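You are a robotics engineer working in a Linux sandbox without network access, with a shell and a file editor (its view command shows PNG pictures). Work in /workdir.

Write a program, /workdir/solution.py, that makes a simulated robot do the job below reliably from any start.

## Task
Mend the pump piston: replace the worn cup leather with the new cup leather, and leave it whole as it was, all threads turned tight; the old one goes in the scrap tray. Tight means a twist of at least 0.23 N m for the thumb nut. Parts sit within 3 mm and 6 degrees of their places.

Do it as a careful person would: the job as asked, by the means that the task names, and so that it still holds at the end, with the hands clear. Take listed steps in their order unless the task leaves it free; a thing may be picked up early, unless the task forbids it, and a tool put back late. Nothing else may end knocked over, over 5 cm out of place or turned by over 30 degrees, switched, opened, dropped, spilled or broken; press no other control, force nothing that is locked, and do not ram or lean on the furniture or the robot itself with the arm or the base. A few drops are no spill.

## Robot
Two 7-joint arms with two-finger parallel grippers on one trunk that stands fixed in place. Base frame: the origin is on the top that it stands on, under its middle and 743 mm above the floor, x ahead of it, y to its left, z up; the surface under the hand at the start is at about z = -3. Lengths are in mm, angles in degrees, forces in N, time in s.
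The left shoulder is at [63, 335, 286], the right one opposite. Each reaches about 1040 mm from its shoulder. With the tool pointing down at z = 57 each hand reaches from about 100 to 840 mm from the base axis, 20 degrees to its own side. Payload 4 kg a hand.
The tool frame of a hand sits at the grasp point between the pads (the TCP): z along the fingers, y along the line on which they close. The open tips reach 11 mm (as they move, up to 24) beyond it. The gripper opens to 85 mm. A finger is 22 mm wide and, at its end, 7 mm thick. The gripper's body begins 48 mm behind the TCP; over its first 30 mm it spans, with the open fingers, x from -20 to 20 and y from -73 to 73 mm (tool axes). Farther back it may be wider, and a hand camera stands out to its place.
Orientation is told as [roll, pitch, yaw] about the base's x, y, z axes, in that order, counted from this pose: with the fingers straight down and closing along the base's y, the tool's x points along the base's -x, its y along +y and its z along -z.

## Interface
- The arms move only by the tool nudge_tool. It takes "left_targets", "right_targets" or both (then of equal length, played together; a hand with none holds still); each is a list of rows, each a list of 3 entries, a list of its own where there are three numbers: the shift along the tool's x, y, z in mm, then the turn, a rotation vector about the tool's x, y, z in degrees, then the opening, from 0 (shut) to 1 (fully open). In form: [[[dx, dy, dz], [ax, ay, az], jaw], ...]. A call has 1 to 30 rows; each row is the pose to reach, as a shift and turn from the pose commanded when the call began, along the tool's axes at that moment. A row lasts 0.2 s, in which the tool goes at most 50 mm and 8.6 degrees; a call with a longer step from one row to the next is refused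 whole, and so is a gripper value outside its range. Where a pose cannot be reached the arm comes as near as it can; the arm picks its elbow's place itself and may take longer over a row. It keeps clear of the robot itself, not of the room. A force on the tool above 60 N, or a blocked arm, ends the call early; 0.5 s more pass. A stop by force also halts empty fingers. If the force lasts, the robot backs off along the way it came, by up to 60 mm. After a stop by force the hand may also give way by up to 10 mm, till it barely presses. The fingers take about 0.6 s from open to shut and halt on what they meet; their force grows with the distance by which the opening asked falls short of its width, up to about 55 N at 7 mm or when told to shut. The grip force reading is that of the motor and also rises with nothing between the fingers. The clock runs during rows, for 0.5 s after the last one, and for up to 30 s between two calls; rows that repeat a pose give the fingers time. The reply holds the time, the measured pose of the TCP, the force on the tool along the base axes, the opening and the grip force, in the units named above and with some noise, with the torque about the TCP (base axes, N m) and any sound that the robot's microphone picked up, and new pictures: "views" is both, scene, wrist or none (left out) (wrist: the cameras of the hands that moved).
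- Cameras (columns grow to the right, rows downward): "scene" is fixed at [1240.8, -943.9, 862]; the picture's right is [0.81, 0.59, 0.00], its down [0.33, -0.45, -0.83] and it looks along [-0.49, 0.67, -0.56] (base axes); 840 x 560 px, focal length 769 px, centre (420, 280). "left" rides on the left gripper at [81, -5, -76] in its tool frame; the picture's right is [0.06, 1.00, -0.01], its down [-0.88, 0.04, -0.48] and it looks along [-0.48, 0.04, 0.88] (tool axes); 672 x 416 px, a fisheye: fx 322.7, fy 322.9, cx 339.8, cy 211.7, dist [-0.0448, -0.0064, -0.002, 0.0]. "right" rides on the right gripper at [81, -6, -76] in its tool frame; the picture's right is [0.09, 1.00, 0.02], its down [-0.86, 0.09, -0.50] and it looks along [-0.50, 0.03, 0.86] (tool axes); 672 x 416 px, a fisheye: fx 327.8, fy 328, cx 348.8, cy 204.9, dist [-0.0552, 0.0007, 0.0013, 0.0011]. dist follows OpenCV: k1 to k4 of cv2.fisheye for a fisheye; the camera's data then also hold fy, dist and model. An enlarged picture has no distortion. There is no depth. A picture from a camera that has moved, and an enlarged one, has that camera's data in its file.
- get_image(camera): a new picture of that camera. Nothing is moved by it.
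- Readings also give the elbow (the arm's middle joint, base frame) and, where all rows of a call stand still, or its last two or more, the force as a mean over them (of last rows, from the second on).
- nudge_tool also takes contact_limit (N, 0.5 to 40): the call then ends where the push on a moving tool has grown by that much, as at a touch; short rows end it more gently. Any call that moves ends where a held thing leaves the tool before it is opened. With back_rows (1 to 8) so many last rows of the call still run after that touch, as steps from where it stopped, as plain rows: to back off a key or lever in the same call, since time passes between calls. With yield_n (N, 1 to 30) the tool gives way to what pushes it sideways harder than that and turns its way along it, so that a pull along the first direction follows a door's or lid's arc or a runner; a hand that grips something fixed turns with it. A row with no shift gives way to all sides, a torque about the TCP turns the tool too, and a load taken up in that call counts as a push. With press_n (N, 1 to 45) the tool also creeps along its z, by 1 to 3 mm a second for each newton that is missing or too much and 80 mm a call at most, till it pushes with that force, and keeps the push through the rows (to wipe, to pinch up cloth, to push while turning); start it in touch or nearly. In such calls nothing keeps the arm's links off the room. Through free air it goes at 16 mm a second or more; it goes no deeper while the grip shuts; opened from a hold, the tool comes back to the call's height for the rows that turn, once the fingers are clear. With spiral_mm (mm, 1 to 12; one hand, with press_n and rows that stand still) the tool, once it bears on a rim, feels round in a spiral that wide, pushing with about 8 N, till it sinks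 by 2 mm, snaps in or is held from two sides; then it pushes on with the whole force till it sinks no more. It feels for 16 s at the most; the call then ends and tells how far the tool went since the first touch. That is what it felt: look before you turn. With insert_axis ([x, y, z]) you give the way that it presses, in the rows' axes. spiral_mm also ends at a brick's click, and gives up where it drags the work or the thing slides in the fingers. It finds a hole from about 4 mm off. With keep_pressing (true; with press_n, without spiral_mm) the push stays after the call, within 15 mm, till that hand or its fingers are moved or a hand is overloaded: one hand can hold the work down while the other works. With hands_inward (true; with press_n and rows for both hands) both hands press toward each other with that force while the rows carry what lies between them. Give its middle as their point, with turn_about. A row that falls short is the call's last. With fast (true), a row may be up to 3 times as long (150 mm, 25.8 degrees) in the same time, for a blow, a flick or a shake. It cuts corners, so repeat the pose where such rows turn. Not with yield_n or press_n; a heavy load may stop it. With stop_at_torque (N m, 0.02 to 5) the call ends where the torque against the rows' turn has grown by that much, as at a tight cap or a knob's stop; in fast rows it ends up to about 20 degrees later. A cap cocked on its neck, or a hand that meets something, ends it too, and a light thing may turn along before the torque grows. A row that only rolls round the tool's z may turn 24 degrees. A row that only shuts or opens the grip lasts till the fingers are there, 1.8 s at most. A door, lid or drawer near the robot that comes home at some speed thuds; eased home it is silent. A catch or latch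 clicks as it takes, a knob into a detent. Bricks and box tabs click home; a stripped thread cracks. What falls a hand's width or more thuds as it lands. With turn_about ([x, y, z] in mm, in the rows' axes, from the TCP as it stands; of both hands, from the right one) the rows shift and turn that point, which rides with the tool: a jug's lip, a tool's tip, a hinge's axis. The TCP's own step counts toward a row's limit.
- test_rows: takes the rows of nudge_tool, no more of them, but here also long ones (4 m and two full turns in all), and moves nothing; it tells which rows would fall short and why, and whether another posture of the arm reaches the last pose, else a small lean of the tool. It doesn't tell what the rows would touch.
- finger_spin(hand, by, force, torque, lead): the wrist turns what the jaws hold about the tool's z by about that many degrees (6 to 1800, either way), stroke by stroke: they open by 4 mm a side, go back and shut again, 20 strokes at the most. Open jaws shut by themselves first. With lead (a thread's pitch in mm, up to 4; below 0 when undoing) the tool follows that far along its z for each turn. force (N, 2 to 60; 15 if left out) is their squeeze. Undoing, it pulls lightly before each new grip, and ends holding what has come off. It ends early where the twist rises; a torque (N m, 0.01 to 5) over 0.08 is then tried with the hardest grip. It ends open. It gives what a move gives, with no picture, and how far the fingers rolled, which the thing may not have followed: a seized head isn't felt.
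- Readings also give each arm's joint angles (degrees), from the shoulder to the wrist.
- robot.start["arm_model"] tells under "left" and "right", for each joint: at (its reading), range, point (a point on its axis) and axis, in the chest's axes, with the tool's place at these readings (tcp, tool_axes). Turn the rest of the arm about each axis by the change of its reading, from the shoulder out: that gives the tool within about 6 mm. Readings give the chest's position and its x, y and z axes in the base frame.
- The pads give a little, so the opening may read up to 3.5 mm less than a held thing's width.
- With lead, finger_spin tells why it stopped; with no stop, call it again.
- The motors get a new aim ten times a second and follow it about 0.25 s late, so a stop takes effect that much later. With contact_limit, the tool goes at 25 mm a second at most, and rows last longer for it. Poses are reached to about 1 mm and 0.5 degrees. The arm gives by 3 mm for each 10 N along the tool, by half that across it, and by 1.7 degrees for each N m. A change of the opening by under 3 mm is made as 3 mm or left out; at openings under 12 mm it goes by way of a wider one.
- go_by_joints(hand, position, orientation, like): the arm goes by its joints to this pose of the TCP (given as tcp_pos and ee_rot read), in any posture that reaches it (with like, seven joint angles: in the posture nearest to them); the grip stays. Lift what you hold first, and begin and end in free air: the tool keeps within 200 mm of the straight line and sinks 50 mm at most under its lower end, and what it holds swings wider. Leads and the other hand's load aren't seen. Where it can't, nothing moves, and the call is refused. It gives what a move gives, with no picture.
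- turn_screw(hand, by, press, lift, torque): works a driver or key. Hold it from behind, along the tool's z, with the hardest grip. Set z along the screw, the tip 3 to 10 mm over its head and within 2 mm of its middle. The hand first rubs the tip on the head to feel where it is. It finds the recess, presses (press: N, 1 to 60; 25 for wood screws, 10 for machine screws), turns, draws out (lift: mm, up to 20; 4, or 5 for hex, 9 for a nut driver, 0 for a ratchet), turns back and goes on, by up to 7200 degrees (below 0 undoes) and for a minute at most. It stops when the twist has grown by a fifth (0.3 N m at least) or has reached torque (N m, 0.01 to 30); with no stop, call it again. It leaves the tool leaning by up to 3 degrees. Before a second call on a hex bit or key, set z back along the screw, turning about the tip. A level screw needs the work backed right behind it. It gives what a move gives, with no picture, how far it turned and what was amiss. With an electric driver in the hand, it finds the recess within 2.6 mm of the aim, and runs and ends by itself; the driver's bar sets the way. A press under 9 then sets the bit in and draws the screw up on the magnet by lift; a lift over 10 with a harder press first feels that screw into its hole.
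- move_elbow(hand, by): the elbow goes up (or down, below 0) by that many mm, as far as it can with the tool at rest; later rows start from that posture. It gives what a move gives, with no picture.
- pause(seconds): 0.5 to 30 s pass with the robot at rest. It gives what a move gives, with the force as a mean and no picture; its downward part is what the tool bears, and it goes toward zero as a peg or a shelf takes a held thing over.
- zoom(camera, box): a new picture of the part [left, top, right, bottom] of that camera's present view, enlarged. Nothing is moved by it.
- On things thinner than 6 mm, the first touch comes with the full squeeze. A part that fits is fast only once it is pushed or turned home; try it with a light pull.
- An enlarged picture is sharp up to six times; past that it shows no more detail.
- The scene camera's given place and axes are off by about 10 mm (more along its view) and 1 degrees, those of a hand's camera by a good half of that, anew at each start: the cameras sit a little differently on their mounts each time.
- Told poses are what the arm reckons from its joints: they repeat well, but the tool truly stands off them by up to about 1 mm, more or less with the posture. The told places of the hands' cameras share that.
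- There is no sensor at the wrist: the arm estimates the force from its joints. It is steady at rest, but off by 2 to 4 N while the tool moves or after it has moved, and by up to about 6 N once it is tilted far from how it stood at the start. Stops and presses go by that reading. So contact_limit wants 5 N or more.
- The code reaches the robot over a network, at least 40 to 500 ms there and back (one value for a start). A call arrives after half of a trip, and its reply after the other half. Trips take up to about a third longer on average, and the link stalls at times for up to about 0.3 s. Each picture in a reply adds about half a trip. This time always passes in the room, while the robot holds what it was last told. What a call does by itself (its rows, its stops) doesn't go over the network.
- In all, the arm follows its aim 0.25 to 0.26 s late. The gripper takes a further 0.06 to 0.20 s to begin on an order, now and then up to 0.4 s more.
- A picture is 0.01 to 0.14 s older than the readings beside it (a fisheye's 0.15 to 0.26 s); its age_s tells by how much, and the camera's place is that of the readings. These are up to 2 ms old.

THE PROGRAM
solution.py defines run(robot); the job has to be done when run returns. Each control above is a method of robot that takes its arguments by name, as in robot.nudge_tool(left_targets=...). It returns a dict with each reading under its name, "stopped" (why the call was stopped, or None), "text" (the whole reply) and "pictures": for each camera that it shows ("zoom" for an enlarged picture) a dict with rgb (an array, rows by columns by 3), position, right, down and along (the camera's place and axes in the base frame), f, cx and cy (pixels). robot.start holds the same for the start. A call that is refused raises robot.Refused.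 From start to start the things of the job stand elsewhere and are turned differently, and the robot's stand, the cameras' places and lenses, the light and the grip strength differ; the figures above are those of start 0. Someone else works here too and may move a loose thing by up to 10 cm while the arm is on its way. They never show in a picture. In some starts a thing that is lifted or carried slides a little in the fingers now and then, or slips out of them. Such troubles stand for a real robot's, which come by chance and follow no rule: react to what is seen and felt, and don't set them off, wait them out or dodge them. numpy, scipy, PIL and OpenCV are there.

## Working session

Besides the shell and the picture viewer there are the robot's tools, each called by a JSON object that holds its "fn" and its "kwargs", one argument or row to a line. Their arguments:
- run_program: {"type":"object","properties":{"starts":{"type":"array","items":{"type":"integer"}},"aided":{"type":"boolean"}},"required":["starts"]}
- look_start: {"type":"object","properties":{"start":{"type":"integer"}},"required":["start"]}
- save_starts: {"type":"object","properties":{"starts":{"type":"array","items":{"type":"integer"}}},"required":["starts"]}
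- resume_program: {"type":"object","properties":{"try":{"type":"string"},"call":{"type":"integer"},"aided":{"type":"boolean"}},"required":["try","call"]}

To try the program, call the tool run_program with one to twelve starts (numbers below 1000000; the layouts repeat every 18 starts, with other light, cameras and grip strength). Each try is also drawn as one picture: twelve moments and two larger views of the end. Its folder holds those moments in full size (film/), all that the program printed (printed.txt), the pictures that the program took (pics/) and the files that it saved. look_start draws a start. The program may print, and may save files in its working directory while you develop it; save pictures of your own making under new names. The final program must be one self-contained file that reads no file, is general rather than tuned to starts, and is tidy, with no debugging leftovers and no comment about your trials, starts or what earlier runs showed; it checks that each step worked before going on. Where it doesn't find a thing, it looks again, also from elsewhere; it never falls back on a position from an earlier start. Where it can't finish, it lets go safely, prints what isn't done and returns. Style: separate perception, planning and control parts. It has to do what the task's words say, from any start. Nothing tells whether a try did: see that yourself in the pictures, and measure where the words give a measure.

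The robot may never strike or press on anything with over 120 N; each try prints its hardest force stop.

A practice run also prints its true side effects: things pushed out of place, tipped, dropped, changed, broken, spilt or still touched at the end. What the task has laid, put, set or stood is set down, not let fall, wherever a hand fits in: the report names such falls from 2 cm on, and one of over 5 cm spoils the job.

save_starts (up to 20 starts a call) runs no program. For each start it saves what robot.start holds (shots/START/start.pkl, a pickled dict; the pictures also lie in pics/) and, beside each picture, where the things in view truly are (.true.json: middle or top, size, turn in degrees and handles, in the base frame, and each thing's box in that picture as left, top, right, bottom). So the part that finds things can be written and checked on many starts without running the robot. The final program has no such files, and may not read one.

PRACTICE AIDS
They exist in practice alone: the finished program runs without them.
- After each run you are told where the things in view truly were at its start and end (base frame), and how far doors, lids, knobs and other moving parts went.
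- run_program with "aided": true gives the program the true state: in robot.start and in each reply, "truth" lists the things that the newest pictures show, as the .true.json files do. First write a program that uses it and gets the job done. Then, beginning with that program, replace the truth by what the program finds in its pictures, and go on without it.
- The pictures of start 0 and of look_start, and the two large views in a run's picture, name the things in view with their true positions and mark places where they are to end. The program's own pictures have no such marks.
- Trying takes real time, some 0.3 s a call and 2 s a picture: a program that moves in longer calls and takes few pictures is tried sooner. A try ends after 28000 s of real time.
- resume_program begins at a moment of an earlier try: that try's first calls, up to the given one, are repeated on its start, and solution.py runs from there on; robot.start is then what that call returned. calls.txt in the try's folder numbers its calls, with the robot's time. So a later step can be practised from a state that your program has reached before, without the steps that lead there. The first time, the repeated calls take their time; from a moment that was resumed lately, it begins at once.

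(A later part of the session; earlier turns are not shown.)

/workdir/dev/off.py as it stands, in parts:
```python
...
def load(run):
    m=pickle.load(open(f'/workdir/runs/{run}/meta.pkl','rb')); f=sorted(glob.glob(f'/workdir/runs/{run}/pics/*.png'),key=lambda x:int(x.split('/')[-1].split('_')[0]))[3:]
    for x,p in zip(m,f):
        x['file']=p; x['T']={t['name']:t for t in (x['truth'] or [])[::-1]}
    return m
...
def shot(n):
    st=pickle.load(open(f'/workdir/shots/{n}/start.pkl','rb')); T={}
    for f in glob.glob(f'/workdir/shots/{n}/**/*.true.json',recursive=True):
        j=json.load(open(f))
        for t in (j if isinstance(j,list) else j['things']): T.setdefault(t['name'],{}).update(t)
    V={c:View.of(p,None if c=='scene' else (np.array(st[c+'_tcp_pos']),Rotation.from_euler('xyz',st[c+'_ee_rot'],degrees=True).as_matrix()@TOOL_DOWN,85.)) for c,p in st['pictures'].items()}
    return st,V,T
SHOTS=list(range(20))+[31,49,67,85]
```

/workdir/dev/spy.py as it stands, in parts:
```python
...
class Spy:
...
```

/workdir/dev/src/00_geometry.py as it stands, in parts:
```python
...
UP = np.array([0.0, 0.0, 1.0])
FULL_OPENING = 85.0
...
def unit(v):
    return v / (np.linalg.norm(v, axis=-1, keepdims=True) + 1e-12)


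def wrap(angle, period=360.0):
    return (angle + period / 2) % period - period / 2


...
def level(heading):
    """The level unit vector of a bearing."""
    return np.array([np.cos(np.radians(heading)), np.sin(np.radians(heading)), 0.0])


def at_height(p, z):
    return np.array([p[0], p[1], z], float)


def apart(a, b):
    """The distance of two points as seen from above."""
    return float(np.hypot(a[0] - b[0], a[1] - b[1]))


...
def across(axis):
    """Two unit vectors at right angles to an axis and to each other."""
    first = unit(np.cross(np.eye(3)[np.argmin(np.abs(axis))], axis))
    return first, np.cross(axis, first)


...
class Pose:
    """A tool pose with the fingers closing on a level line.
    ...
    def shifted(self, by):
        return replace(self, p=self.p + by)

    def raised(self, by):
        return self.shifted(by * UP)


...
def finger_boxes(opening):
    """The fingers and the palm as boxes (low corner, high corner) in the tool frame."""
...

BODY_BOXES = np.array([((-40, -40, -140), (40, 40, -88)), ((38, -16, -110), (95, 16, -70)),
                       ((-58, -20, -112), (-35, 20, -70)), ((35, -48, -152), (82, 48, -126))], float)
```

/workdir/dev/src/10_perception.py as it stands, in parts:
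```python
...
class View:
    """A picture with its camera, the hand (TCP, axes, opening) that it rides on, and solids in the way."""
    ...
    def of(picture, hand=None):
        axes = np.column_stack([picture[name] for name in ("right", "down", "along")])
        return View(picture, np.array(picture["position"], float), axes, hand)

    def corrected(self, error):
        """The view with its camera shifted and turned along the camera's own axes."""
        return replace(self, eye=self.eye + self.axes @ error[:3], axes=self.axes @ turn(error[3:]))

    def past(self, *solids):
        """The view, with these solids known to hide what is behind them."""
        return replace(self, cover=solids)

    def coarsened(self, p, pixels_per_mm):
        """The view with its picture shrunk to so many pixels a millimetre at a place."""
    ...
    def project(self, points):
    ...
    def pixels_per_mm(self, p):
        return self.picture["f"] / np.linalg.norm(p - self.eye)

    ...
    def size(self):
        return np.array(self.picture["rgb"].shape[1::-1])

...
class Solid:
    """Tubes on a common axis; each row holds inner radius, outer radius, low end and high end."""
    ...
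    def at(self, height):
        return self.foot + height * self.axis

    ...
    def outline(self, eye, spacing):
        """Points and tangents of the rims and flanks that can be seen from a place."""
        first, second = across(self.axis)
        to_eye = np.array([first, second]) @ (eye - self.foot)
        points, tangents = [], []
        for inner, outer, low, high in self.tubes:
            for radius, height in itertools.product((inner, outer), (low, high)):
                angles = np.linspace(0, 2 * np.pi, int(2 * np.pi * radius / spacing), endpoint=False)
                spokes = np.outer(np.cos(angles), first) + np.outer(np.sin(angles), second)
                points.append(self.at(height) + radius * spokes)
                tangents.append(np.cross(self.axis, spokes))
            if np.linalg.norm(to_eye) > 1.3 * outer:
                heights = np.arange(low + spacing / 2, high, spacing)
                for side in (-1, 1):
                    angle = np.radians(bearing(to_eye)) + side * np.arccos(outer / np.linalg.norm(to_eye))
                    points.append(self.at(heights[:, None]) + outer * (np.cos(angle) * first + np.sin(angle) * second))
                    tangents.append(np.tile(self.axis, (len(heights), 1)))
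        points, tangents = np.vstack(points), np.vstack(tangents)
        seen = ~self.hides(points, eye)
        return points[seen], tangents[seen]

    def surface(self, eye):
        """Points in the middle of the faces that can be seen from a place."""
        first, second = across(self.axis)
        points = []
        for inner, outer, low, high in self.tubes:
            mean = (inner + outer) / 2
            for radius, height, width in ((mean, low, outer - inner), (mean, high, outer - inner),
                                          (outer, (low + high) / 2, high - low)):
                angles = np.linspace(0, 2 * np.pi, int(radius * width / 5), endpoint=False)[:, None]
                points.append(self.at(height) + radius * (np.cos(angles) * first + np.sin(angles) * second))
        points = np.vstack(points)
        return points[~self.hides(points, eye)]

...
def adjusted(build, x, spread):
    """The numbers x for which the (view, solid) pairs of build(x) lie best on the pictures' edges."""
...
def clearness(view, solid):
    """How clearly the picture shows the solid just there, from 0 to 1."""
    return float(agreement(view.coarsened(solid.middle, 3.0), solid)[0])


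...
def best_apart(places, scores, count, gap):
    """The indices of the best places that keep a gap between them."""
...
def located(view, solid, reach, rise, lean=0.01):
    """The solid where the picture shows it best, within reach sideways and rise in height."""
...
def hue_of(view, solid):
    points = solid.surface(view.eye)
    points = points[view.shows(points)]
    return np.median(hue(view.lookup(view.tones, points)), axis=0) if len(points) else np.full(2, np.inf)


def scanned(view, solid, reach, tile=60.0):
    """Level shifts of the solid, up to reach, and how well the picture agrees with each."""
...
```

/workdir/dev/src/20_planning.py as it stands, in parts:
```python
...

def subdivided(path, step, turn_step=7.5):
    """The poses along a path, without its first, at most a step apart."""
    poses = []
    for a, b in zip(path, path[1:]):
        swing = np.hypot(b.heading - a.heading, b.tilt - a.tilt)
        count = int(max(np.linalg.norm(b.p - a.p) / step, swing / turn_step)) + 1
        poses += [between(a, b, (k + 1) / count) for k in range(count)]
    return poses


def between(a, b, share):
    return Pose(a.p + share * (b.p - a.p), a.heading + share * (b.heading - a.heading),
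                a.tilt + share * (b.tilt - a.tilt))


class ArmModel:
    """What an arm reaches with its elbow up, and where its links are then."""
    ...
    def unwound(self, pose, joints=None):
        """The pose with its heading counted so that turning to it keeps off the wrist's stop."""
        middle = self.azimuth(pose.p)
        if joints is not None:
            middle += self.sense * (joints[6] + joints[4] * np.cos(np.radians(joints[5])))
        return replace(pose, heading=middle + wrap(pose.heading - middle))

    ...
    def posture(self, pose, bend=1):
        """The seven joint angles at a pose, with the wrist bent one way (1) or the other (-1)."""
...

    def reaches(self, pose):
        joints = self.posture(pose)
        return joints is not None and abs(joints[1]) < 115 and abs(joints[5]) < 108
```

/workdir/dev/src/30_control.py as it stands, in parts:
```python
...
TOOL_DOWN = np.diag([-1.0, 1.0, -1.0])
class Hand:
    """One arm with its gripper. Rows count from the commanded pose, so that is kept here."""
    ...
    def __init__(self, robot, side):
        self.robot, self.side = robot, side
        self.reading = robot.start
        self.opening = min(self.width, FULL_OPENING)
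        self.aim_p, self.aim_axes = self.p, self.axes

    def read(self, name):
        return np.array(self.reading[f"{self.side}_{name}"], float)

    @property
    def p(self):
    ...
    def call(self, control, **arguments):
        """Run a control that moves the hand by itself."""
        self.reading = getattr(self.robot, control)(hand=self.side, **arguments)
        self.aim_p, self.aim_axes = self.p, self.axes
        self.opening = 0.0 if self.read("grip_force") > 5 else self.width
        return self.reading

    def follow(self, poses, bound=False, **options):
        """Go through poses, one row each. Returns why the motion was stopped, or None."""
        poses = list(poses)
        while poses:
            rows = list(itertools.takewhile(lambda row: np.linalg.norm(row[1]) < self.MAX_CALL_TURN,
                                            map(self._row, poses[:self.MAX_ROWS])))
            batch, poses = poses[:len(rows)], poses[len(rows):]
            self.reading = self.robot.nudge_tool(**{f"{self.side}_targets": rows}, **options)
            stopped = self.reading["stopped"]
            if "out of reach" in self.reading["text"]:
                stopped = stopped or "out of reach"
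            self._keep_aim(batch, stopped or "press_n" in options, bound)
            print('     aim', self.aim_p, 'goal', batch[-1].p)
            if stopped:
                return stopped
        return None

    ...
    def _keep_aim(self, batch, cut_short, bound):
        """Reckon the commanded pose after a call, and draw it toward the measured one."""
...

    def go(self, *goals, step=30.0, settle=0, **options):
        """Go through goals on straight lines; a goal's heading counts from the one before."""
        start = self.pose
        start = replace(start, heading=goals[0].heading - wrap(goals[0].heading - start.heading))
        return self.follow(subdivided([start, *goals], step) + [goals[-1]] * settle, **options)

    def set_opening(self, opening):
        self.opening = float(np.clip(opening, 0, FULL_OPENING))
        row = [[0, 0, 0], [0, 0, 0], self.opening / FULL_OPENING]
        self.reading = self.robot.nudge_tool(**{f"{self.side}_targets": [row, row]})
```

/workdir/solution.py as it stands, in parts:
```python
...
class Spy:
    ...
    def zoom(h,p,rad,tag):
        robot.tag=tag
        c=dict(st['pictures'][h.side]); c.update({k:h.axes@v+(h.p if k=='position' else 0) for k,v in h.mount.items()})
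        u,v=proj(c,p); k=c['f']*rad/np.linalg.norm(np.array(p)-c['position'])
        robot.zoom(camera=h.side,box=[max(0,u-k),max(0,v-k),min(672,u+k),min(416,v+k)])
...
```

```bash
cd /workdir && cat > dev/src/12_parts.py <<'E'
@dataclass(frozen=True, eq=False)
class Part:
    """A part of the piston at scale 1."""
    name: str
    tubes: tuple
    seat: float                    # height of its foot over the table when it is on the rod
    hue: tuple
    width: float                   # where it is gripped
    pinch: float                   # height over its foot at which it is gripped
    tilt: float = 0.0              # of the tool, so that the palm passes the rod
    squeeze: float = FULL_OPENING  # how far under its width the fingers are told to go

    def solid(self, foot, scale, axis=UP):
        return Solid(scale * np.array(self.tubes), foot, axis)


WORN = Part("worn cup leather", ((24.7, 27.3, 0, 16.4), (5.4, 23.6, 0, 3.9)), 26.8, (0.05, -0.05), 55, 9, 40, 5)
NEW = replace(WORN, name="new cup leather", hue=(0.42, -0.6))
FOLLOWER = Part("brass follower", ((5.4, 22.5, 0, 5.8), (5.4, 13.45, 5.8, 23)), 30.5, (0.25, -0.7), 27, 19)
RUBBER = Part("valve rubber", ((5.6, 17.25, 0, 7.7),), 53.5, (0.75, 0.0), 34.5, 7, squeeze=4)
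WEIGHT = Part("valve weight", ((5.7, 12.4, 0, 12.3),), 61.3, (0.0, 0.0), 25, 7.5)
CAGE = Part("valve cage", ((19.3, 22.5, 0, 5.5), (5.5, 22.5, 45, 49), (5.5, 10.5, 49, 58.9)),
            36.3, (-0.15, -0.12), 21, 55.5)
NUT = Part("thumb nut", ((5.3, 15.35, 4.4, 14.3),), 95.2, (0.25, -0.7), 31, 8)
STACK = (FOLLOWER, RUBBER, WEIGHT, CAGE, NUT)


@dataclass(frozen=True, eq=False)
class Piston:
    """Where the rod's axis meets the table, the piston's scale, and how far the nut is from tight."""
    foot: np.ndarray
    scale: float = 1.03
    slack: float = 1.0

    @property
    def table(self):
        return self.foot[2]

    @property
    def rod(self):
        return Solid(self.scale * np.array([(0, 4.8, 26.8, 109.5)]), self.foot, UP)

    @property
    def stand(self):
        return Solid(self.scale * np.array([(0, 76, 0, 14), (0, 40, 14, 26.8)]), self.foot, UP)

    @property
    def top(self):
        return self.rod.at(self.rod.height)

    def seated(self, part):
        return part.solid(self.foot + UP * (self.scale * part.seat + self.slack * (part is NUT)), self.scale)

    def outside(self):
        """What shows of the whole piston, as one solid: nut, cage roof and the leather's wall."""
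        tubes = [np.add(part.tubes[k], [0, 0, part.seat, part.seat]) for part, k in ((NUT, 0), (CAGE, 1), (WORN, 0))]
        return Solid(self.scale * np.array(tubes), self.foot, UP)


def piston_colours(view, piston):
    """How well the nut's brass stands out from the cage's green, from 0 to 1."""
    nut = piston.seated(NUT)
    contrast = np.subtract(NUT.hue, CAGE.hue)
    seen = hue_of(view, nut) - hue_of(view.past(nut), piston.seated(CAGE))
    return float(np.clip(np.nan_to_num(2 * seen @ contrast / (contrast @ contrast)), 0, 1))


def likely_pistons(view, guess, reach):
    """Places within reach of a guess where a picture may show the piston, the best first."""
    view = view.coarsened(guess.top, 1.0)
    shifts, scores = scanned(view, guess.outside(), reach)
    found = [(scores[k], replace(guess, foot=guess.foot + shifts[k])) for k in best_apart(shifts, scores, 12, 30)]
    return [piston for _, piston in sorted(found, key=lambda one: -one[0] * (0.5 + piston_colours(view, one[1])))]


def piston_in(view, guess, reach):
    """The piston as one enlarged picture shows it, or None."""
    for piston in likely_pistons(view, guess, reach)[:2]:
        outside = located(view, piston.outside(), 6, 30, lean=1.0)
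        piston = replace(piston, foot=outside.at(outside.height) - UP * outside.height)
        if clearness(view, outside) > 0.5 and piston_colours(view, piston) > 0.5:
            return piston
    return None


def calibrated(sightings):
    """The hand camera's mounting error and the piston, from pairs of a view and the piston in it."""
    spread = np.array([4, 4, 8, 0.5, 0.5, 0.5, 50, 50, 50, 0.06, 2])
    first = np.r_[np.zeros(6), sightings[-1][1].foot, Piston.scale, Piston.slack]

    def misses(x):
        rows = [(x - first) / spread]
        for view, seen in sightings:
            true_view, sight = view.corrected(x[:6]), (seen.top - view.eye) @ view.axes / seen.scale
            miss = (Piston(x[6:9], x[9]).top - true_view.eye) @ true_view.axes - sight * x[9]
            rows.append((miss - 0.85 * unit(sight) * (miss @ unit(sight))) / 0.3)
        return np.concatenate(rows)

    def pairs(x):
        piston = Piston(x[6:9], x[9], x[10])
        nut, under = piston.seated(NUT), replace(piston.outside(), tubes=piston.outside().tubes[1:])
        views = [view.corrected(x[:6]) for view, _ in sightings]
        return [(view.past(piston.rod), nut) for view in views] + [(view.past(nut, piston.rod), under) for view in views]

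    x = adjusted(pairs, least_squares(misses, first, loss="soft_l1").x, spread)
    return x[:6], Piston(x[6:9], x[9], x[10])


E
python - <<'E'
p='/workdir/dev/src/10_perception.py'; s=open(p).read()
s=s.replace("np.full(2, np.inf)","np.full(2, np.nan)")
open(p,'w').write(s)
p='/workdir/dev/src/20_planning.py'; s=open(p).read()
i=s.index('    def reaches')
s=s[:i]+'''    def reaches(self, pose, bend=1):
        """Whether the arm takes the pose well away from its stops and from a straight wrist."""
        joints = self.posture(pose, bend)
        return joints is not None and abs(joints[1]) < 115 and 14 < abs(joints[5]) < 108 and abs(joints[6]) < 160

    def drawn_in(self, pose):
        """The pose, moved toward or away from the shoulder as little as it takes to reach it."""
        outward = level(self.azimuth(pose.p))
        moved = (pose.shifted(by * outward) for by in sorted(range(-400, 201, 10), key=abs))
        return next((pose for pose in moved if self.reaches(pose)), pose)

    def arc(self, a, b):
        """Poses from a to b that swing round the shoulder."""
        first, last = self.azimuth(a.p), self.azimuth(b.p)
        poses = []
        for share in np.linspace(0, 1, len(subdivided([a, b], 25.0, 15.0)) + 1):
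            radius = (1 - share) * apart(a.p, self.shoulder) + share * apart(b.p, self.shoulder)
            pose = between(a, b, share)
            poses.append(replace(pose, p=at_height(self.shoulder + radius * level(first + share * (last - first)), pose.p[2])))
        return poses

    @property
    def rest(self):
        """A pose high up on the arm's own side."""
        azimuth = 0.0 if self.shoulder[1] > 0 else -15.0
        return Pose(at_height(self.shoulder + 450 * level(azimuth), HIGH), azimuth)


def column(p, radius, low, high):
    """Points on an upright cylinder's wall and top."""
    rings = [(radius, z) for z in np.arange(high, low, -15)] + [(r, high) for r in np.arange(0.1, radius, 10)]
    return np.array([at_height(p, z) + r * level(angle) for r, z in rings
                     for angle in np.linspace(0, 360, int(r) + 2)])


def cloud_of(solid):
    """Points on the outside of a solid."""
    first, second = across(solid.axis)
    points = np.vstack([column(np.zeros(3), outer, low - 1, high) for _, outer, low, high in solid.tubes])
    return solid.foot + points @ np.array([first, second, solid.axis])


def robot_cloud(arms):
    """Points on the mast and on the arms' pedestals."""
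    return np.vstack([column(np.zeros(3), 30, 0, 700), column(np.zeros(3), 70, 0, 150)]
                     + [column(arm.shoulder, 65, 0, arm.shoulder[2] + 60) for arm in arms])


def hand_boxes(opening, load=None):
    """The hand and its wrist, and a load given in the tool frame, as boxes."""
    boxes = [finger_boxes(opening), BODY_BOXES]
    if load is not None:
        points = cloud_of(load)
        boxes.append([(points.min(0), points.max(0))])
    return np.vstack(boxes)


def gap(pose, boxes, cloud, most=60.0):
    """The least distance from boxes in the tool frame to points; below zero inside them."""
    points = (cloud - pose.p) @ pose.axes
    points = points[((points > boxes[:, 0].min(0) - most) & (points < boxes[:, 1].max(0) + most)).all(1), None]
    outside = np.maximum(boxes[:, 0] - points, points - boxes[:, 1])
    return float((np.linalg.norm(outside.clip(0), axis=2) + outside.max(2).clip(None, 0)).min(initial=most))


def route(arm, start, goal, boxes, cloud, margin=22.0):
    """The lowest way up, over and down to a goal that keeps a margin, or else the clearest."""
    wanted = min(margin, gap(start, boxes, cloud) - 1, gap(goal, boxes, cloud) - 1)
    ways = []
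    for z in np.arange(min(max(start.p[2], goal.p[2]), HIGH), HIGH + 25, 25):
        for tilted in (1, 0) if max(abs(start.tilt), abs(goal.tilt)) > 5 else (1,):
            tops = [Pose(at_height(end.p, z), end.heading, tilted * end.tilt) for end in (start, goal)]
            lifts = [replace(top, tilt=end.tilt) for top, end in zip(tops, (start, goal))]
            way = (subdivided([start, lifts[0], tops[0]], 40.0, 15.0) + arm.arc(*tops)
                   + subdivided([tops[1], lifts[1], goal], 40.0, 15.0))
            way = [arm.drawn_in(pose) if pose.p[2] > min(start.p[2], goal.p[2]) + 30 else pose for pose in way]
            if arm.follows(way):
                ways.append((min(gap(pose, boxes, cloud) for pose in way), [start, *way, goal]))
                if ways[-1][0] >= wanted:
                    return ways[-1][1]
    clearest, way = max(ways, key=lambda one: one[0], default=(-np.inf, None))
    return way if clearest > min(wanted, 0) else None


def lookout(arm, target, turned, height):
    """A pose at a height whose camera, turned from the arm's direction, has a target well in view."""
    heading = arm.azimuth(target) + turned
    back = 0.4 * (height + 76 - target[2]) - 81
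    return arm.drawn_in(Pose(at_height(target + back * level(heading), height), heading))


'''
s=s.replace('''    def drawn_in(self''','''    def follows(self, poses):
        """Whether the arm gets through the poses, after the first few, with no jump of its wrist."""
        postures = [self.posture(pose) for pose in poses]
        if any(joints is None or abs(joints[5]) < 8 or abs(joints[6]) > 170 for joints in postures):
            return False
        return np.abs(np.diff(postures, axis=0)[:, 6]).max(initial=0) < 90

    def drawn_in(self''')
s=s.replace('''def subdivided(''','''HIGH = 370.0  # a little above the height at which the hands start


def subdivided(''',1)
open(p,'w').write(s)
p='/workdir/dev/src/00_geometry.py'; s=open(p).read()
s=s.replace("((-40, -40, -140), (40, 40, -88))","((-40, -40, -260), (40, 40, -88))")
open(p,'w').write(s)
p='/workdir/dev/src/30_control.py'; s=open(p).read()
s=s.replace("            print('     aim', self.aim_p, 'goal', batch[-1].p)\n","")
s=s.replace('''        self.aim_p, self.aim_axes = self.p, self.axes

    def read(''','''        self.aim_p, self.aim_axes = self.p, self.axes
        self.arm = ArmModel(robot.start, side)
        self.first_view = View.of(robot.start["pictures"][side], (self.p, self.axes, self.width))
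        self.camera_error = np.zeros(6)

    def read(''')
s=s.replace('''            self._keep_aim(batch, stopped or "press_n" in options, bound)''','''            self._keep_aim(batch, stopped or "press_n" in options, bound and stopped != "out of reach")''')
i=s.index('    def go(self'); j=s.index('    def set_opening')
s=s[:i]+'''    def go(self, *goals, step=30.0, turn_step=7.5, settle=0, **options):
        """Go through goals on straight lines; a goal's heading counts from the one before."""
        start = replace(self.pose, heading=goals[0].heading - wrap(goals[0].heading - self.pose.heading))
        return self.follow(subdivided([start, *goals], step, turn_step) + [goals[-1]] * settle, **options)

    def swing_to(self, pose, bend=1):
        """Go to a pose in free air by the joints, into the posture with the elbow up."""
        orientation = Rotation.from_matrix(pose.axes @ TOOL_DOWN).as_euler("xyz", degrees=True)
        self.call("go_by_joints", position=pose.p.tolist(), orientation=orientation.tolist(),
                  like=self.arm.posture(pose, bend).tolist())

    def raise_elbow(self):
        if abs(self.joints[2]) > 20:
            self.call("move_elbow", by=300)

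    def look(self, target=None, radius=50.0):
        """The hand camera's whole picture, or the part of it round a target, enlarged."""
        if target is None:
            picture = self.robot.get_image(camera=self.side)["pictures"][self.side]
        else:
            p, axes, _ = self.first_view.hand
            view, target = self.first_view.corrected(self.camera_error), p + axes @ self.axes.T @ (target - self.p)
            half = min(radius * view.pixels_per_mm(target), view.size.min() / 2)
            middle = np.clip(view.project(target), half, view.size - half)
            picture = self.robot.zoom(camera=self.side, box=[*(middle - half), *(middle + half)])["pictures"]["zoom"]
        return View.of(picture, (self.p, self.axes, self.width)).corrected(self.camera_error)

'''+s[j:]
open(p,'w').write(s)
E
cat > dev/e9.py <<'E'
def job(robot):
    H=[Hand(robot,s) for s in ('right','left')]; cloud=robot_cloud([h.arm for h in H])
    def travel(h,goal):
        way=route(h.arm,h.arm.unwound(h.pose,h.joints),h.arm.unwound(goal),hand_boxes(h.opening),cloud)
        if way is None: print('#no way'); return False
        h.go(*way,step=45,settle=1); return True
    for h in H:
        s=h.arm.unwound(h.pose,h.joints); h.go(s,Pose(at_height(s.p,HIGH),s.heading),h.arm.rest,step=45)
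        if np.abs(h.joints-h.arm.posture(h.arm.rest)).max()>15: h.swing_to(h.arm.rest)
    robot.tag='scene'; v=View.of(robot.get_image(camera='scene')['pictures']['scene'])
    guess=likely_pistons(v,Piston(np.array([400,0,-4.])),550)[0]
    h=min((h for h in H if h.arm.reaches(Pose(guess.foot+UP*40,h.arm.azimuth(guess.foot)))),key=lambda h:abs(apart(guess.foot,h.arm.shoulder)-430))
    print('#guess',guess.foot,robot.T['thumb nut']['centre'],h.side)
    sight=[]
    for t in (-135,-45,45,135):
        P=lookout(h.arm,guess.foot,t,HIGH); print('#gap',gap(P,hand_boxes(85),cloud))
        if gap(P,hand_boxes(85),cloud)<20 or not travel(h,P): continue
        robot.tag='survey'; h.look(); v=h.look(guess.top-UP*30,110); p=piston_in(v,guess,60); print('#seen',p and p.foot)
        if p: sight.append((v,p))
    err,pis=calibrated(sight); print('#cal',err,pis); az=h.arm.azimuth(pis.foot); h.raise_elbow()
    for t,tilt in ((110,0),(80,40),(0,0),(-100,0)):
        P=Pose(pis.top,az+t*h.arm.sense,tilt); P=P.shifted(-P.axes[:,2]*25)
        if not h.arm.reaches(P) or gap(P,hand_boxes(85),cloud)<20 or not travel(h,P.raised(40)): print('#skip',t); continue
        h.go(P,step=15,settle=2); robot.tag='near'; v=h.look(pis.top-UP*20,50); p=piston_in(v,pis,20); print('#seen',p and p.foot); h.go(P.raised(40))
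        if p: sight.append((v,p))
    err,pis=calibrated(sight); print('#cal',err,pis,robot.T['thumb nut']['foot_top_z'],robot.T['new cup leather']['foot_top_z'])
    travel(h,lookout(h.arm,pis.foot,0,300)); robot.tag='glance'; h.look()
E
cat > dev/mk.sh <<'E'
#!/bin/bash
cd /workdir; cat dev/src/*.py dev/spy.py "$@" > solution.py; python -c "import ast;ast.parse(open('solution.py').read())"
E
chmod +x dev/mk.sh; dev/mk.sh dev/e9.py; cat > dev/t5.py <<'E'
exec(open('/workdir/dev/off.py').read())
for n in SHOTS:
    st,V,T=shot(n); t0=time.time()
    L=likely_pistons(V['scene'],Piston(np.array([400,0,-4.])),550)
    print(n,[int(apart(p.foot,T['thumb nut']['centre'])) for p in L[:2]],[round(piston_colours(V['scene'],p),1) for p in L[:2]],round(time.time()-t0,1),end=' | ')
m=load('016_start8'); sight=[]
for x in m:
    if x['tag'].startswith('calib') and x['kind']=='zoom':
        v=view(x); t0=time.time(); p=piston_in(v,Piston(np.array([560,-50,-4.])),20); print(p,time.time()-t0); sight.append((v,p))
print(calibrated(sight))
a=ArmModel(st,'right'); cloud=robot_cloud([a]); t0=time.time(); w=route(a,a.rest,a.unwound(Pose(np.array([450,-100,180.]),110,40)),hand_boxes(85),cloud); print(len(w),time.time()-t0)
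E
python dev/t5.py
```

```text
0 [14, 202] [0.5, 0.4] 4.6 | 1 [10, 235] [1.0, 0.4] 4.9 | 2 [7, 212] [1.0, 0.3] 3.8 | 3 [10, 174] [1.0, 0.0] 4.9 | 4 [31, 332] [1.0, 0.2] 4.5 | 5 [11, 335] [1.0, 0.2] 6.1 | 6 [18, 79] [1.0, 0.0] 5.6 | 7 [40, 195] [1.0, 0.0] 5.7 | 8 [17, 527] [1.0, 0.2] 5.3 | 9 [21, 510] [1.0, 0.4] 4.6 | 10 [25, 471] [1.0, 0.2] 4.5 | 11 [15, 399] [1.0, 0.0] 5.4 | 12 [26, 157] [1.0, 0.0] 5.1 | 13 [9, 281] [1.0, 0.4] 2.7 | 14 [35, 325] [1.0, 0.4] 4.7 | 15 [25, 619] [1.0, 0.5] 4.3 | 16 [21, 160] [1.0, 0.2] 3.8 | 17 [7, 821] [1.0, 0.4] 5.2 | 18 [5, 229] [1.0, 0.5] 2.7 | 19 [15, 432] [1.0, 0.3] 4.1 | 31 [43, 174] [1.0, 0.6] 3.0 | 49 [22, 648] [1.0, 0.3] 5.6 | 67 [10, 216] [1.0, 0.5] 2.3 | 85 [39, 302] [1.0, 1.0] 3.7 | Piston(foot=array([567.82, -61.44, -13.42]), scale=1.03, slack=1.0) 0.3407111167907715
Piston(foot=array([567.59, -61.89, -13.27]), scale=1.03, slack=1.0) 0.3570704460144043
None 0.5133037567138672
Piston(foot=array([564.02, -58.06, -14.31]), scale=1.03, slack=1.0) 0.3426060676574707
Piston(foot=array([561.56, -55.79, -12.82]), scale=1.03, slack=1.0) 0.3525538444519043
Piston(foot=array([566.85, -50.6 , -12.83]), scale=1.03, slack=1.0) 0.39445924758911133
Piston(foot=array([566.09, -51.33, -12.45]), scale=1.03, slack=1.0) 0.37610292434692383Traceback (most recent call last):
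  File "/workdir/dev/t5.py", line 10, in <module>
    print(calibrated(sight))
          ~~~~~~~~~~^^^^^^^
  File "<string>", line 503, in calibrated
    return func(*args, **kwargs)
    vector_fun = VectorFunction(
        fun_wrapped,
    ...<6 lines>...
        workers=workers
    )
    self._update_fun()
    ~~~~~~~~~~~~~~~~^^
    self.f = self.fun_wrapped(xp_copy(self.x))
             ~~~~~~~~~~~~~~~~^^^^^^^^^^^^^^^^^
    return np.atleast_1d(self.fun(x))
                         ~~~~~~~~^^^
    return self.f(x, *self.args, **self.kwargs)
           ~~~~~~^^^^^^^^^^^^^^^^^^^^^^^^^^^^^^
  File "<string>", line 492, in misses
AttributeError: 'NoneType' object has no attribute 'top'
```

```bash
cd /workdir && python - <<'E'
p='/workdir/dev/src/10_perception.py'; s=open(p).read()
s=s.replace('''        """Points in the middle of the faces that can be seen from a place."""''','''        """Points spread over the faces that can be seen from a place."""''')
s=s.replace('''        for inner, outer, low, high in self.tubes:
            mean = (inner + outer) / 2
            for radius, height, width in ((mean, low, outer - inner), (mean, high, outer - inner),
                                          (outer, (low + high) / 2, high - low)):
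                angles = np.linspace(0, 2 * np.pi, int(radius * width / 5), endpoint=False)[:, None]''','''        for (inner, outer, low, high), share in itertools.product(self.tubes, (0.3, 0.8)):
            ring = inner + share * (outer - inner)
            for radius, height, width in ((ring, low, outer - inner), (ring, high, outer - inner),
                                          (outer, low + share * (high - low), high - low)):
                angles = np.linspace(0, 2 * np.pi, int(radius * width / 8), endpoint=False)[:, None]''')
open(p,'w').write(s)
E
sed -i 's/^for n in SHOTS:/for n in (0,85):/' dev/t5.py; python dev/t5.py; dev/mk.sh dev/e9.py
```

```text
0 [14, 202] [0.4, 0.4] 4.8 | 85 [39, 302] [1.0, 1.0] 3.9 | Piston(foot=array([567.82, -61.44, -13.42]), scale=1.03, slack=1.0) 0.3925905227661133
Piston(foot=array([567.59, -61.89, -13.27]), scale=1.03, slack=1.0) 0.3838479518890381
Piston(foot=array([564.61, -57.6 , -15.65]), scale=1.03, slack=1.0) 0.30412983894348145
Piston(foot=array([564.02, -58.06, -14.31]), scale=1.03, slack=1.0) 0.38706469535827637
Piston(foot=array([561.56, -55.79, -12.82]), scale=1.03, slack=1.0) 0.36470651626586914
Piston(foot=array([566.85, -50.6 , -12.83]), scale=1.03, slack=1.0) 0.38291072845458984
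Piston(foot=array([566.09, -51.33, -12.45]), scale=1.03, slack=1.0) 0.3755226135253906
(array([ 4.39, -0.55, -5.62,  0.16, -0.6 ,  0.56]), Piston(foot=array([566.37, -56.28,  -7.53]), scale=np.float64(1.0269857820500667), slack=np.float64(0.4409998605501631)))
25 0.008867740631103516
```

{"fn": "run_program", "kwargs": {
  "starts": [0,1,2,3,6,7,10,11,12,13,14,15],
  "aided": true
}}

```text
start 0: the program crashed; ended at 0 s after 0 calls; force stops 0; side effects: none; picture: runs/017_start0/film.png
truly, at the start (base frame, mm): new cup leather middle [551.0, 51.0, 5.0], turned -109.0 degrees; brass follower middle [589.0, -119.0, 39.0], turned -5.0 degrees; valve rubber middle [589.0, -119.0, 54.0], turned -5.0 degrees; valve weight middle [589.0, -119.0, 64.0], turned -5.0 degrees; valve cage middle [589.0, -119.0, 62.0], turned -5.0 degrees; thumb nut middle [589.0, -119.0, 99.0], turned -5.0 degrees; worn cup leather middle [589.0, -119.0, 32.0], turned -5.0 degrees; scrap tray top [878.0, -144.0, 0.0], turned 3.0 degrees; pump piston leaflet middle [517.0, 223.0, 139.0], turned -7.0 degrees; firebrick middle [342.0, -280.0, 8.0], turned -23.0 degrees
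truly, at the end (base frame, mm): new cup leather middle [551.0, 51.0, 5.0], turned -109.0 degrees; brass follower middle [589.0, -119.0, 39.0], turned -5.0 degrees; valve rubber middle [589.0, -119.0, 54.0], turned -5.0 degrees; valve weight middle [589.0, -119.0, 64.0], turned -5.0 degrees; valve cage middle [589.0, -119.0, 62.0], turned -5.0 degrees; thumb nut middle [589.0, -119.0, 99.0], turned -5.0 degrees; worn cup leather middle [589.0, -119.0, 32.0], turned -5.0 degrees; scrap tray top [878.0, -144.0, 0.0], turned 3.0 degrees; pump piston leaflet middle [517.0, 223.0, 139.0], turned -7.0 degrees; firebrick middle [342.0, -280.0, 8.0], turned -23.0 degrees
Traceback (most recent call last):
KeyError: 'run'

start 1: the program crashed; ended at 0 s after 0 calls; force stops 0; side effects: none; picture: runs/017_start1/film.png
truly, at the start (base frame, mm): new cup leather middle [456.0, -209.0, 0.0], turned -123.0 degrees; brass follower middle [498.0, -113.0, 35.0], turned -6.0 degrees; valve rubber middle [498.0, -113.0, 51.0], turned -6.0 degrees; valve weight middle [498.0, -113.0, 62.0], turned -6.0 degrees; valve cage middle [498.0, -113.0, 60.0], turned -6.0 degrees; thumb nut middle [498.0, -113.0, 100.0], turned 100.0 degrees; worn cup leather middle [498.0, -113.0, 28.0], turned -6.0 degrees; scrap tray top [800.0, -106.0, -5.0], turned 3.0 degrees; pump piston leaflet middle [493.0, 215.0, 131.0], turned -17.0 degrees; firebrick middle [341.0, -296.0, 2.0], turned -49.0 degrees
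truly, at the end (base frame, mm): new cup leather middle [456.0, -209.0, 0.0], turned -123.0 degrees; brass follower middle [498.0, -113.0, 35.0], turned -6.0 degrees; valve rubber middle [498.0, -113.0, 51.0], turned -6.0 degrees; valve weight middle [498.0, -113.0, 62.0], turned -6.0 degrees; valve cage middle [498.0, -113.0, 60.0], turned -6.0 degrees; thumb nut middle [498.0, -113.0, 100.0], turned 100.0 degrees; worn cup leather middle [498.0, -113.0, 28.0], turned -6.0 degrees; scrap tray top [800.0, -106.0, -5.0], turned 3.0 degrees; pump piston leaflet middle [493.0, 215.0, 131.0], turned -17.0 degrees; firebrick middle [341.0, -296.0, 2.0], turned -49.0 degrees
Traceback (most recent call last):
KeyError: 'run'

start 2: the program crashed; ended at 0 s after 0 calls; force stops 0; side effects: none; picture: runs/017_start2/film.png
truly, at the start (base frame, mm): new cup leather middle [596.0, 9.0, 3.0], turned 48.0 degrees; brass follower middle [557.0, -72.0, 40.0], turned 6.0 degrees; valve rubber middle [557.0, -72.0, 56.0], turned 6.0 degrees; valve cage middle [557.0, -72.0, 64.0], turned 6.0 degrees; thumb nut middle [557.0, -72.0, 106.0], turned 31.0 degrees; worn cup leather middle [557.0, -72.0, 32.0], turned 6.0 degrees; scrap tray top [842.0, -25.0, -1.0], turned -3.0 degrees; firebrick middle [406.0, -310.0, 6.0], turned 43.0 degrees; pump piston leaflet middle [473.0, 214.0, 125.0], turned 2.0 degrees
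truly, at the end (base frame, mm): new cup leather middle [596.0, 9.0, 3.0], turned 48.0 degrees; brass follower middle [557.0, -72.0, 40.0], turned 6.0 degrees; valve rubber middle [557.0, -72.0, 56.0], turned 6.0 degrees; valve cage middle [557.0, -72.0, 64.0], turned 6.0 degrees; thumb nut middle [557.0, -72.0, 106.0], turned 31.0 degrees; worn cup leather middle [557.0, -72.0, 32.0], turned 6.0 degrees; scrap tray top [842.0, -25.0, -1.0], turned -3.0 degrees; firebrick middle [406.0, -310.0, 6.0], turned 43.0 degrees; pump piston leaflet middle [473.0, 214.0, 125.0], turned 2.0 degrees
Traceback (most recent call last):
KeyError: 'run'

start 3: the program crashed; ended at 0 s after 0 calls; force stops 0; side effects: none; picture: runs/017_start3/film.png
truly, at the start (base frame, mm): new cup leather middle [456.0, 5.0, 3.0], turned -131.0 degrees; brass follower middle [348.0, -98.0, 40.0], turned -5.0 degrees; valve rubber middle [348.0, -98.0, 57.0], turned -5.0 degrees; valve weight middle [348.0, -98.0, 68.0], turned -5.0 degrees; valve cage middle [348.0, -98.0, 66.0], turned -5.0 degrees; thumb nut middle [348.0, -98.0, 106.0], turned -5.0 degrees; worn cup leather middle [348.0, -98.0, 32.0], turned -5.0 degrees; scrap tray top [591.0, -106.0, -2.0], turned -82.0 degrees; pump piston leaflet middle [386.0, 212.0, 125.0], turned 12.0 degrees; firebrick middle [209.0, -239.0, 5.0], turned 32.0 degrees; scrap tray middle [591.0, -106.0, 8.0], turned -82.0 degrees; tallow crock middle [656.0, 362.0, 24.0], turned -33.0 degrees
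truly, at the end (base frame, mm): new cup leather middle [456.0, 5.0, 3.0], turned -131.0 degrees; brass follower middle [348.0, -98.0, 40.0], turned -5.0 degrees; valve rubber middle [348.0, -98.0, 57.0], turned -5.0 degrees; valve weight middle [348.0, -98.0, 68.0], turned -5.0 degrees; valve cage middle [348.0, -98.0, 66.0], turned -5.0 degrees; thumb nut middle [348.0, -98.0, 106.0], turned -5.0 degrees; worn cup leather middle [348.0, -98.0, 32.0], turned -5.0 degrees; scrap tray top [591.0, -106.0, -2.0], turned -82.0 degrees; pump piston leaflet middle [386.0, 212.0, 125.0], turned 12.0 degrees; firebrick middle [209.0, -239.0, 5.0], turned 32.0 degrees; scrap tray middle [591.0, -106.0, 8.0], turned -82.0 degrees; tallow crock middle [656.0, 362.0, 24.0], turned -33.0 degrees
Traceback (most recent call last):
KeyError: 'run'

start 6: the program crashed; ended at 0 s after 0 calls; force stops 0; side effects: none; picture: runs/017_start6/film.png
truly, at the start (base frame, mm): new cup leather middle [337.0, 26.0, 5.0], turned -64.0 degrees; brass follower middle [440.0, -13.0, 42.0], turned 6.0 degrees; valve rubber middle [440.0, -13.0, 59.0], turned 6.0 degrees; valve weight middle [440.0, -13.0, 70.0], turned 6.0 degrees; valve cage middle [440.0, -13.0, 68.0], turned 6.0 degrees; thumb nut middle [440.0, -13.0, 109.0], turned 157.0 degrees; worn cup leather middle [440.0, -13.0, 34.0], turned 6.0 degrees; scrap tray top [586.0, 77.0, 0.0], turned -131.0 degrees; pump piston leaflet middle [358.0, 234.0, 122.0], turned 5.0 degrees; firebrick middle [302.0, -274.0, 7.0], turned 56.0 degrees; scrap tray middle [586.0, 77.0, 9.0], turned -131.0 degrees
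truly, at the end (base frame, mm): new cup leather middle [337.0, 26.0, 5.0], turned -64.0 degrees; brass follower middle [440.0, -13.0, 42.0], turned 6.0 degrees; valve rubber middle [440.0, -13.0, 59.0], turned 6.0 degrees; valve weight middle [440.0, -13.0, 70.0], turned 6.0 degrees; valve cage middle [440.0, -13.0, 68.0], turned 6.0 degrees; thumb nut middle [440.0, -13.0, 109.0], turned 157.0 degrees; worn cup leather middle [440.0, -13.0, 34.0], turned 6.0 degrees; scrap tray top [586.0, 77.0, 0.0], turned -131.0 degrees; pump piston leaflet middle [358.0, 234.0, 122.0], turned 5.0 degrees; firebrick middle [302.0, -274.0, 7.0], turned 56.0 degrees; scrap tray middle [586.0, 77.0, 9.0], turned -131.0 degrees
Traceback (most recent call last):
KeyError: 'run'

start 7: the program crashed; ended at 0 s after 0 calls; force stops 0; side effects: none; picture: runs/017_start7/film.png
truly, at the start (base frame, mm): new cup leather middle [687.0, -202.0, 6.0], turned 24.0 degrees; brass follower middle [594.0, -41.0, 44.0], turned 6.0 degrees; valve rubber middle [594.0, -41.0, 61.0], turned 6.0 degrees; valve weight middle [594.0, -41.0, 72.0], turned 6.0 degrees; valve cage middle [594.0, -41.0, 70.0], turned 6.0 degrees; thumb nut middle [594.0, -41.0, 113.0], turned 157.0 degrees; worn cup leather middle [594.0, -41.0, 36.0], turned 6.0 degrees; scrap tray top [879.0, 28.0, 1.0], turned 20.0 degrees; pump piston leaflet middle [572.0, 191.0, 121.0], turned 1.0 degrees; firebrick middle [432.0, -188.0, 8.0], turned 18.0 degrees
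truly, at the end (base frame, mm): new cup leather middle [687.0, -202.0, 6.0], turned 24.0 degrees; brass follower middle [594.0, -41.0, 44.0], turned 6.0 degrees; valve rubber middle [594.0, -41.0, 61.0], turned 6.0 degrees; valve weight middle [594.0, -41.0, 72.0], turned 6.0 degrees; valve cage middle [594.0, -41.0, 70.0], turned 6.0 degrees; thumb nut middle [594.0, -41.0, 113.0], turned 157.0 degrees; worn cup leather middle [594.0, -41.0, 36.0], turned 6.0 degrees; scrap tray top [879.0, 28.0, 1.0], turned 20.0 degrees; pump piston leaflet middle [572.0, 191.0, 121.0], turned 1.0 degrees; firebrick middle [432.0, -188.0, 8.0], turned 18.0 degrees
Traceback (most recent call last):
KeyError: 'run'

start 10: the program crashed; ended at 0 s after 0 calls; force stops 0; side effects: none; picture: runs/017_start10/film.png
truly, at the start (base frame, mm): new cup leather middle [576.0, 2.0, -1.0], turned -103.0 degrees; brass follower middle [535.0, -97.0, 32.0], turned 5.0 degrees; valve rubber middle [535.0, -97.0, 47.0], turned 5.0 degrees; valve weight middle [535.0, -97.0, 57.0], turned 5.0 degrees; valve cage middle [535.0, -97.0, 55.0], turned 5.0 degrees; thumb nut middle [535.0, -97.0, 90.0], turned 5.0 degrees; worn cup leather middle [535.0, -97.0, 25.0], turned 5.0 degrees; scrap tray top [831.0, -63.0, -5.0], turned -4.0 degrees; firebrick middle [314.0, -316.0, 2.0], turned 4.0 degrees; pump piston leaflet middle [495.0, 258.0, 122.0], turned 22.0 degrees
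truly, at the end (base frame, mm): new cup leather middle [576.0, 2.0, -1.0], turned -103.0 degrees; brass follower middle [535.0, -97.0, 32.0], turned 5.0 degrees; valve rubber middle [535.0, -97.0, 47.0], turned 5.0 degrees; valve weight middle [535.0, -97.0, 57.0], turned 5.0 degrees; valve cage middle [535.0, -97.0, 55.0], turned 5.0 degrees; thumb nut middle [535.0, -97.0, 90.0], turned 5.0 degrees; worn cup leather middle [535.0, -97.0, 25.0], turned 5.0 degrees; scrap tray top [831.0, -63.0, -5.0], turned -4.0 degrees; firebrick middle [314.0, -316.0, 2.0], turned 4.0 degrees; pump piston leaflet middle [495.0, 258.0, 122.0], turned 22.0 degrees
Traceback (most recent call last):
KeyError: 'run'

start 11: the program crashed; ended at 0 s after 0 calls; force stops 0; side effects: none; picture: runs/017_start11/film.png
truly, at the start (base frame, mm): new cup leather middle [430.0, -105.0, -1.0], turned 87.0 degrees; brass follower middle [464.0, -9.0, 32.0], turned 6.0 degrees; valve rubber middle [464.0, -9.0, 47.0], turned 6.0 degrees; valve weight middle [464.0, -9.0, 57.0], turned 6.0 degrees; valve cage middle [464.0, -9.0, 55.0], turned 6.0 degrees; thumb nut middle [464.0, -9.0, 92.0], turned 68.0 degrees; worn cup leather middle [464.0, -9.0, 25.0], turned 6.0 degrees; scrap tray top [736.0, 32.0, -5.0], turned 13.0 degrees; pump piston leaflet middle [424.0, 297.0, 117.0], turned 19.0 degrees; firebrick middle [301.0, -171.0, 2.0], turned -7.0 degrees; scrap tray middle [736.0, 32.0, 3.0], turned 13.0 degrees
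truly, at the end (base frame, mm): new cup leather middle [430.0, -105.0, -1.0], turned 87.0 degrees; brass follower middle [464.0, -9.0, 32.0], turned 6.0 degrees; valve rubber middle [464.0, -9.0, 47.0], turned 6.0 degrees; valve weight middle [464.0, -9.0, 57.0], turned 6.0 degrees; valve cage middle [464.0, -9.0, 55.0], turned 6.0 degrees; thumb nut middle [464.0, -9.0, 92.0], turned 68.0 degrees; worn cup leather middle [464.0, -9.0, 25.0], turned 6.0 degrees; scrap tray top [736.0, 32.0, -5.0], turned 13.0 degrees; pump piston leaflet middle [424.0, 297.0, 117.0], turned 19.0 degrees; firebrick middle [301.0, -171.0, 2.0], turned -7.0 degrees; scrap tray middle [736.0, 32.0, 3.0], turned 13.0 degrees
Traceback (most recent call last):
KeyError: 'run'

start 12: the program crashed; ended at 0 s after 0 calls; force stops 0; side effects: none; picture: runs/017_start12/film.png
truly, at the start (base frame, mm): new cup leather middle [633.0, -147.0, 8.0], turned -161.0 degrees; brass follower middle [583.0, -35.0, 44.0], turned 4.0 degrees; valve rubber middle [583.0, -35.0, 60.0], turned 4.0 degrees; valve weight middle [583.0, -35.0, 70.0], turned 4.0 degrees; valve cage middle [583.0, -35.0, 68.0], turned 4.0 degrees; thumb nut middle [583.0, -35.0, 107.0], turned 169.0 degrees; worn cup leather middle [583.0, -35.0, 36.0], turned 4.0 degrees; scrap tray top [896.0, 30.0, 4.0], turned -10.0 degrees; pump piston leaflet middle [391.0, 187.0, 129.0], turned 14.0 degrees; firebrick middle [386.0, -284.0, 11.0], turned -14.0 degrees
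truly, at the end (base frame, mm): new cup leather middle [633.0, -147.0, 8.0], turned -161.0 degrees; brass follower middle [583.0, -35.0, 44.0], turned 4.0 degrees; valve rubber middle [583.0, -35.0, 60.0], turned 4.0 degrees; valve weight middle [583.0, -35.0, 70.0], turned 4.0 degrees; valve cage middle [583.0, -35.0, 68.0], turned 4.0 degrees; thumb nut middle [583.0, -35.0, 107.0], turned 169.0 degrees; worn cup leather middle [583.0, -35.0, 36.0], turned 4.0 degrees; scrap tray top [896.0, 30.0, 4.0], turned -10.0 degrees; pump piston leaflet middle [391.0, 187.0, 129.0], turned 14.0 degrees; firebrick middle [386.0, -284.0, 11.0], turned -14.0 degrees
Traceback (most recent call last):
KeyError: 'run'

start 13: the program crashed; ended at 0 s after 0 calls; force stops 0; side effects: none; picture: runs/017_start13/film.png
truly, at the start (base frame, mm): new cup leather middle [284.0, -148.0, 8.0], turned 159.0 degrees; brass follower middle [144.0, -171.0, 42.0], turned 90.0 degrees; valve rubber middle [144.0, -171.0, 57.0], turned 90.0 degrees; valve weight middle [144.0, -171.0, 67.0], turned 90.0 degrees; valve cage middle [144.0, -171.0, 65.0], turned 90.0 degrees; thumb nut middle [144.0, -171.0, 103.0], turned -104.0 degrees; worn cup leather middle [144.0, -171.0, 35.0], turned 90.0 degrees; scrap tray top [122.0, 109.0, 4.0], turned 88.0 degrees; firebrick middle [389.0, -345.0, 11.0], turned 43.0 degrees
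truly, at the end (base frame, mm): new cup leather middle [284.0, -148.0, 8.0], turned 159.0 degrees; brass follower middle [144.0, -171.0, 42.0], turned 90.0 degrees; valve rubber middle [144.0, -171.0, 57.0], turned 90.0 degrees; valve weight middle [144.0, -171.0, 67.0], turned 90.0 degrees; valve cage middle [144.0, -171.0, 65.0], turned 90.0 degrees; thumb nut middle [144.0, -171.0, 103.0], turned -104.0 degrees; worn cup leather middle [144.0, -171.0, 35.0], turned 90.0 degrees; scrap tray top [122.0, 109.0, 4.0], turned 88.0 degrees; firebrick middle [389.0, -345.0, 11.0], turned 43.0 degrees
Traceback (most recent call last):
KeyError: 'run'

start 14: the program crashed; ended at 0 s after 0 calls; force stops 0; side effects: none; picture: runs/017_start14/film.png
truly, at the start (base frame, mm): new cup leather middle [551.0, 72.0, 5.0], turned -21.0 degrees; brass follower middle [492.0, -93.0, 42.0], turned 2.0 degrees; valve rubber middle [492.0, -93.0, 59.0], turned 2.0 degrees; valve weight middle [492.0, -93.0, 70.0], turned 2.0 degrees; valve cage middle [492.0, -93.0, 68.0], turned 2.0 degrees; thumb nut middle [492.0, -93.0, 111.0], turned -12.0 degrees; worn cup leather middle [492.0, -93.0, 34.0], turned 2.0 degrees; scrap tray top [657.0, -166.0, 0.0], turned 167.0 degrees; firebrick middle [327.0, -313.0, 7.0], turned -43.0 degrees; pump piston leaflet middle [488.0, 246.0, 132.0], turned 8.0 degrees; scrap tray middle [657.0, -166.0, 9.0], turned 167.0 degrees
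truly, at the end (base frame, mm): new cup leather middle [551.0, 72.0, 5.0], turned -21.0 degrees; brass follower middle [492.0, -93.0, 42.0], turned 2.0 degrees; valve rubber middle [492.0, -93.0, 59.0], turned 2.0 degrees; valve weight middle [492.0, -93.0, 70.0], turned 2.0 degrees; valve cage middle [492.0, -93.0, 68.0], turned 2.0 degrees; thumb nut middle [492.0, -93.0, 111.0], turned -12.0 degrees; worn cup leather middle [492.0, -93.0, 34.0], turned 2.0 degrees; scrap tray top [657.0, -166.0, 0.0], turned 167.0 degrees; firebrick middle [327.0, -313.0, 7.0], turned -43.0 degrees; pump piston leaflet middle [488.0, 246.0, 132.0], turned 8.0 degrees; scrap tray middle [657.0, -166.0, 9.0], turned 167.0 degrees
Traceback (most recent call last):
KeyError: 'run'

start 15: the program crashed; ended at 0 s after 0 calls; force stops 0; side effects: none; picture: runs/017_start15/film.png
truly, at the start (base frame, mm): new cup leather middle [577.0, 54.0, 8.0], turned 7.0 degrees; brass follower middle [528.0, -41.0, 42.0], turned 4.0 degrees; valve rubber middle [528.0, -41.0, 57.0], turned 4.0 degrees; valve cage middle [528.0, -41.0, 65.0], turned 4.0 degrees; thumb nut middle [528.0, -41.0, 103.0], turned 42.0 degrees; worn cup leather middle [528.0, -41.0, 35.0], turned 4.0 degrees; scrap tray top [703.0, -133.0, 3.0], turned 133.0 degrees; firebrick middle [393.0, -236.0, 11.0], turned 32.0 degrees; pump piston leaflet middle [409.0, 195.0, 132.0], turned 0.0 degrees; scrap tray middle [703.0, -133.0, 11.0], turned 133.0 degrees
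truly, at the end (base frame, mm): new cup leather middle [577.0, 54.0, 8.0], turned 7.0 degrees; brass follower middle [528.0, -41.0, 42.0], turned 4.0 degrees; valve rubber middle [528.0, -41.0, 57.0], turned 4.0 degrees; valve cage middle [528.0, -41.0, 65.0], turned 4.0 degrees; thumb nut middle [528.0, -41.0, 103.0], turned 42.0 degrees; worn cup leather middle [528.0, -41.0, 35.0], turned 4.0 degrees; scrap tray top [703.0, -133.0, 3.0], turned 133.0 degrees; firebrick middle [393.0, -236.0, 11.0], turned 32.0 degrees; pump piston leaflet middle [409.0, 195.0, 132.0], turned 0.0 degrees; scrap tray middle [703.0, -133.0, 11.0], turned 133.0 degrees
Traceback (most recent call last):
KeyError: 'run'
```

```bash
cd /workdir && cat >> dev/e9.py <<'E'
def run(robot):
    try: job(Spy(robot))
    except Trouble as e: print('#TROUBLE',e)
    print('.'*1500)
E
cat > dev/mk.sh <<'E'
#!/bin/bash
cd /workdir; cat dev/src/*.py dev/spy.py "$@" > solution.py; python -c "import runpy;runpy.run_path('solution.py')['run']"
E
dev/mk.sh dev/e9.py
```

```text
(no output)
```

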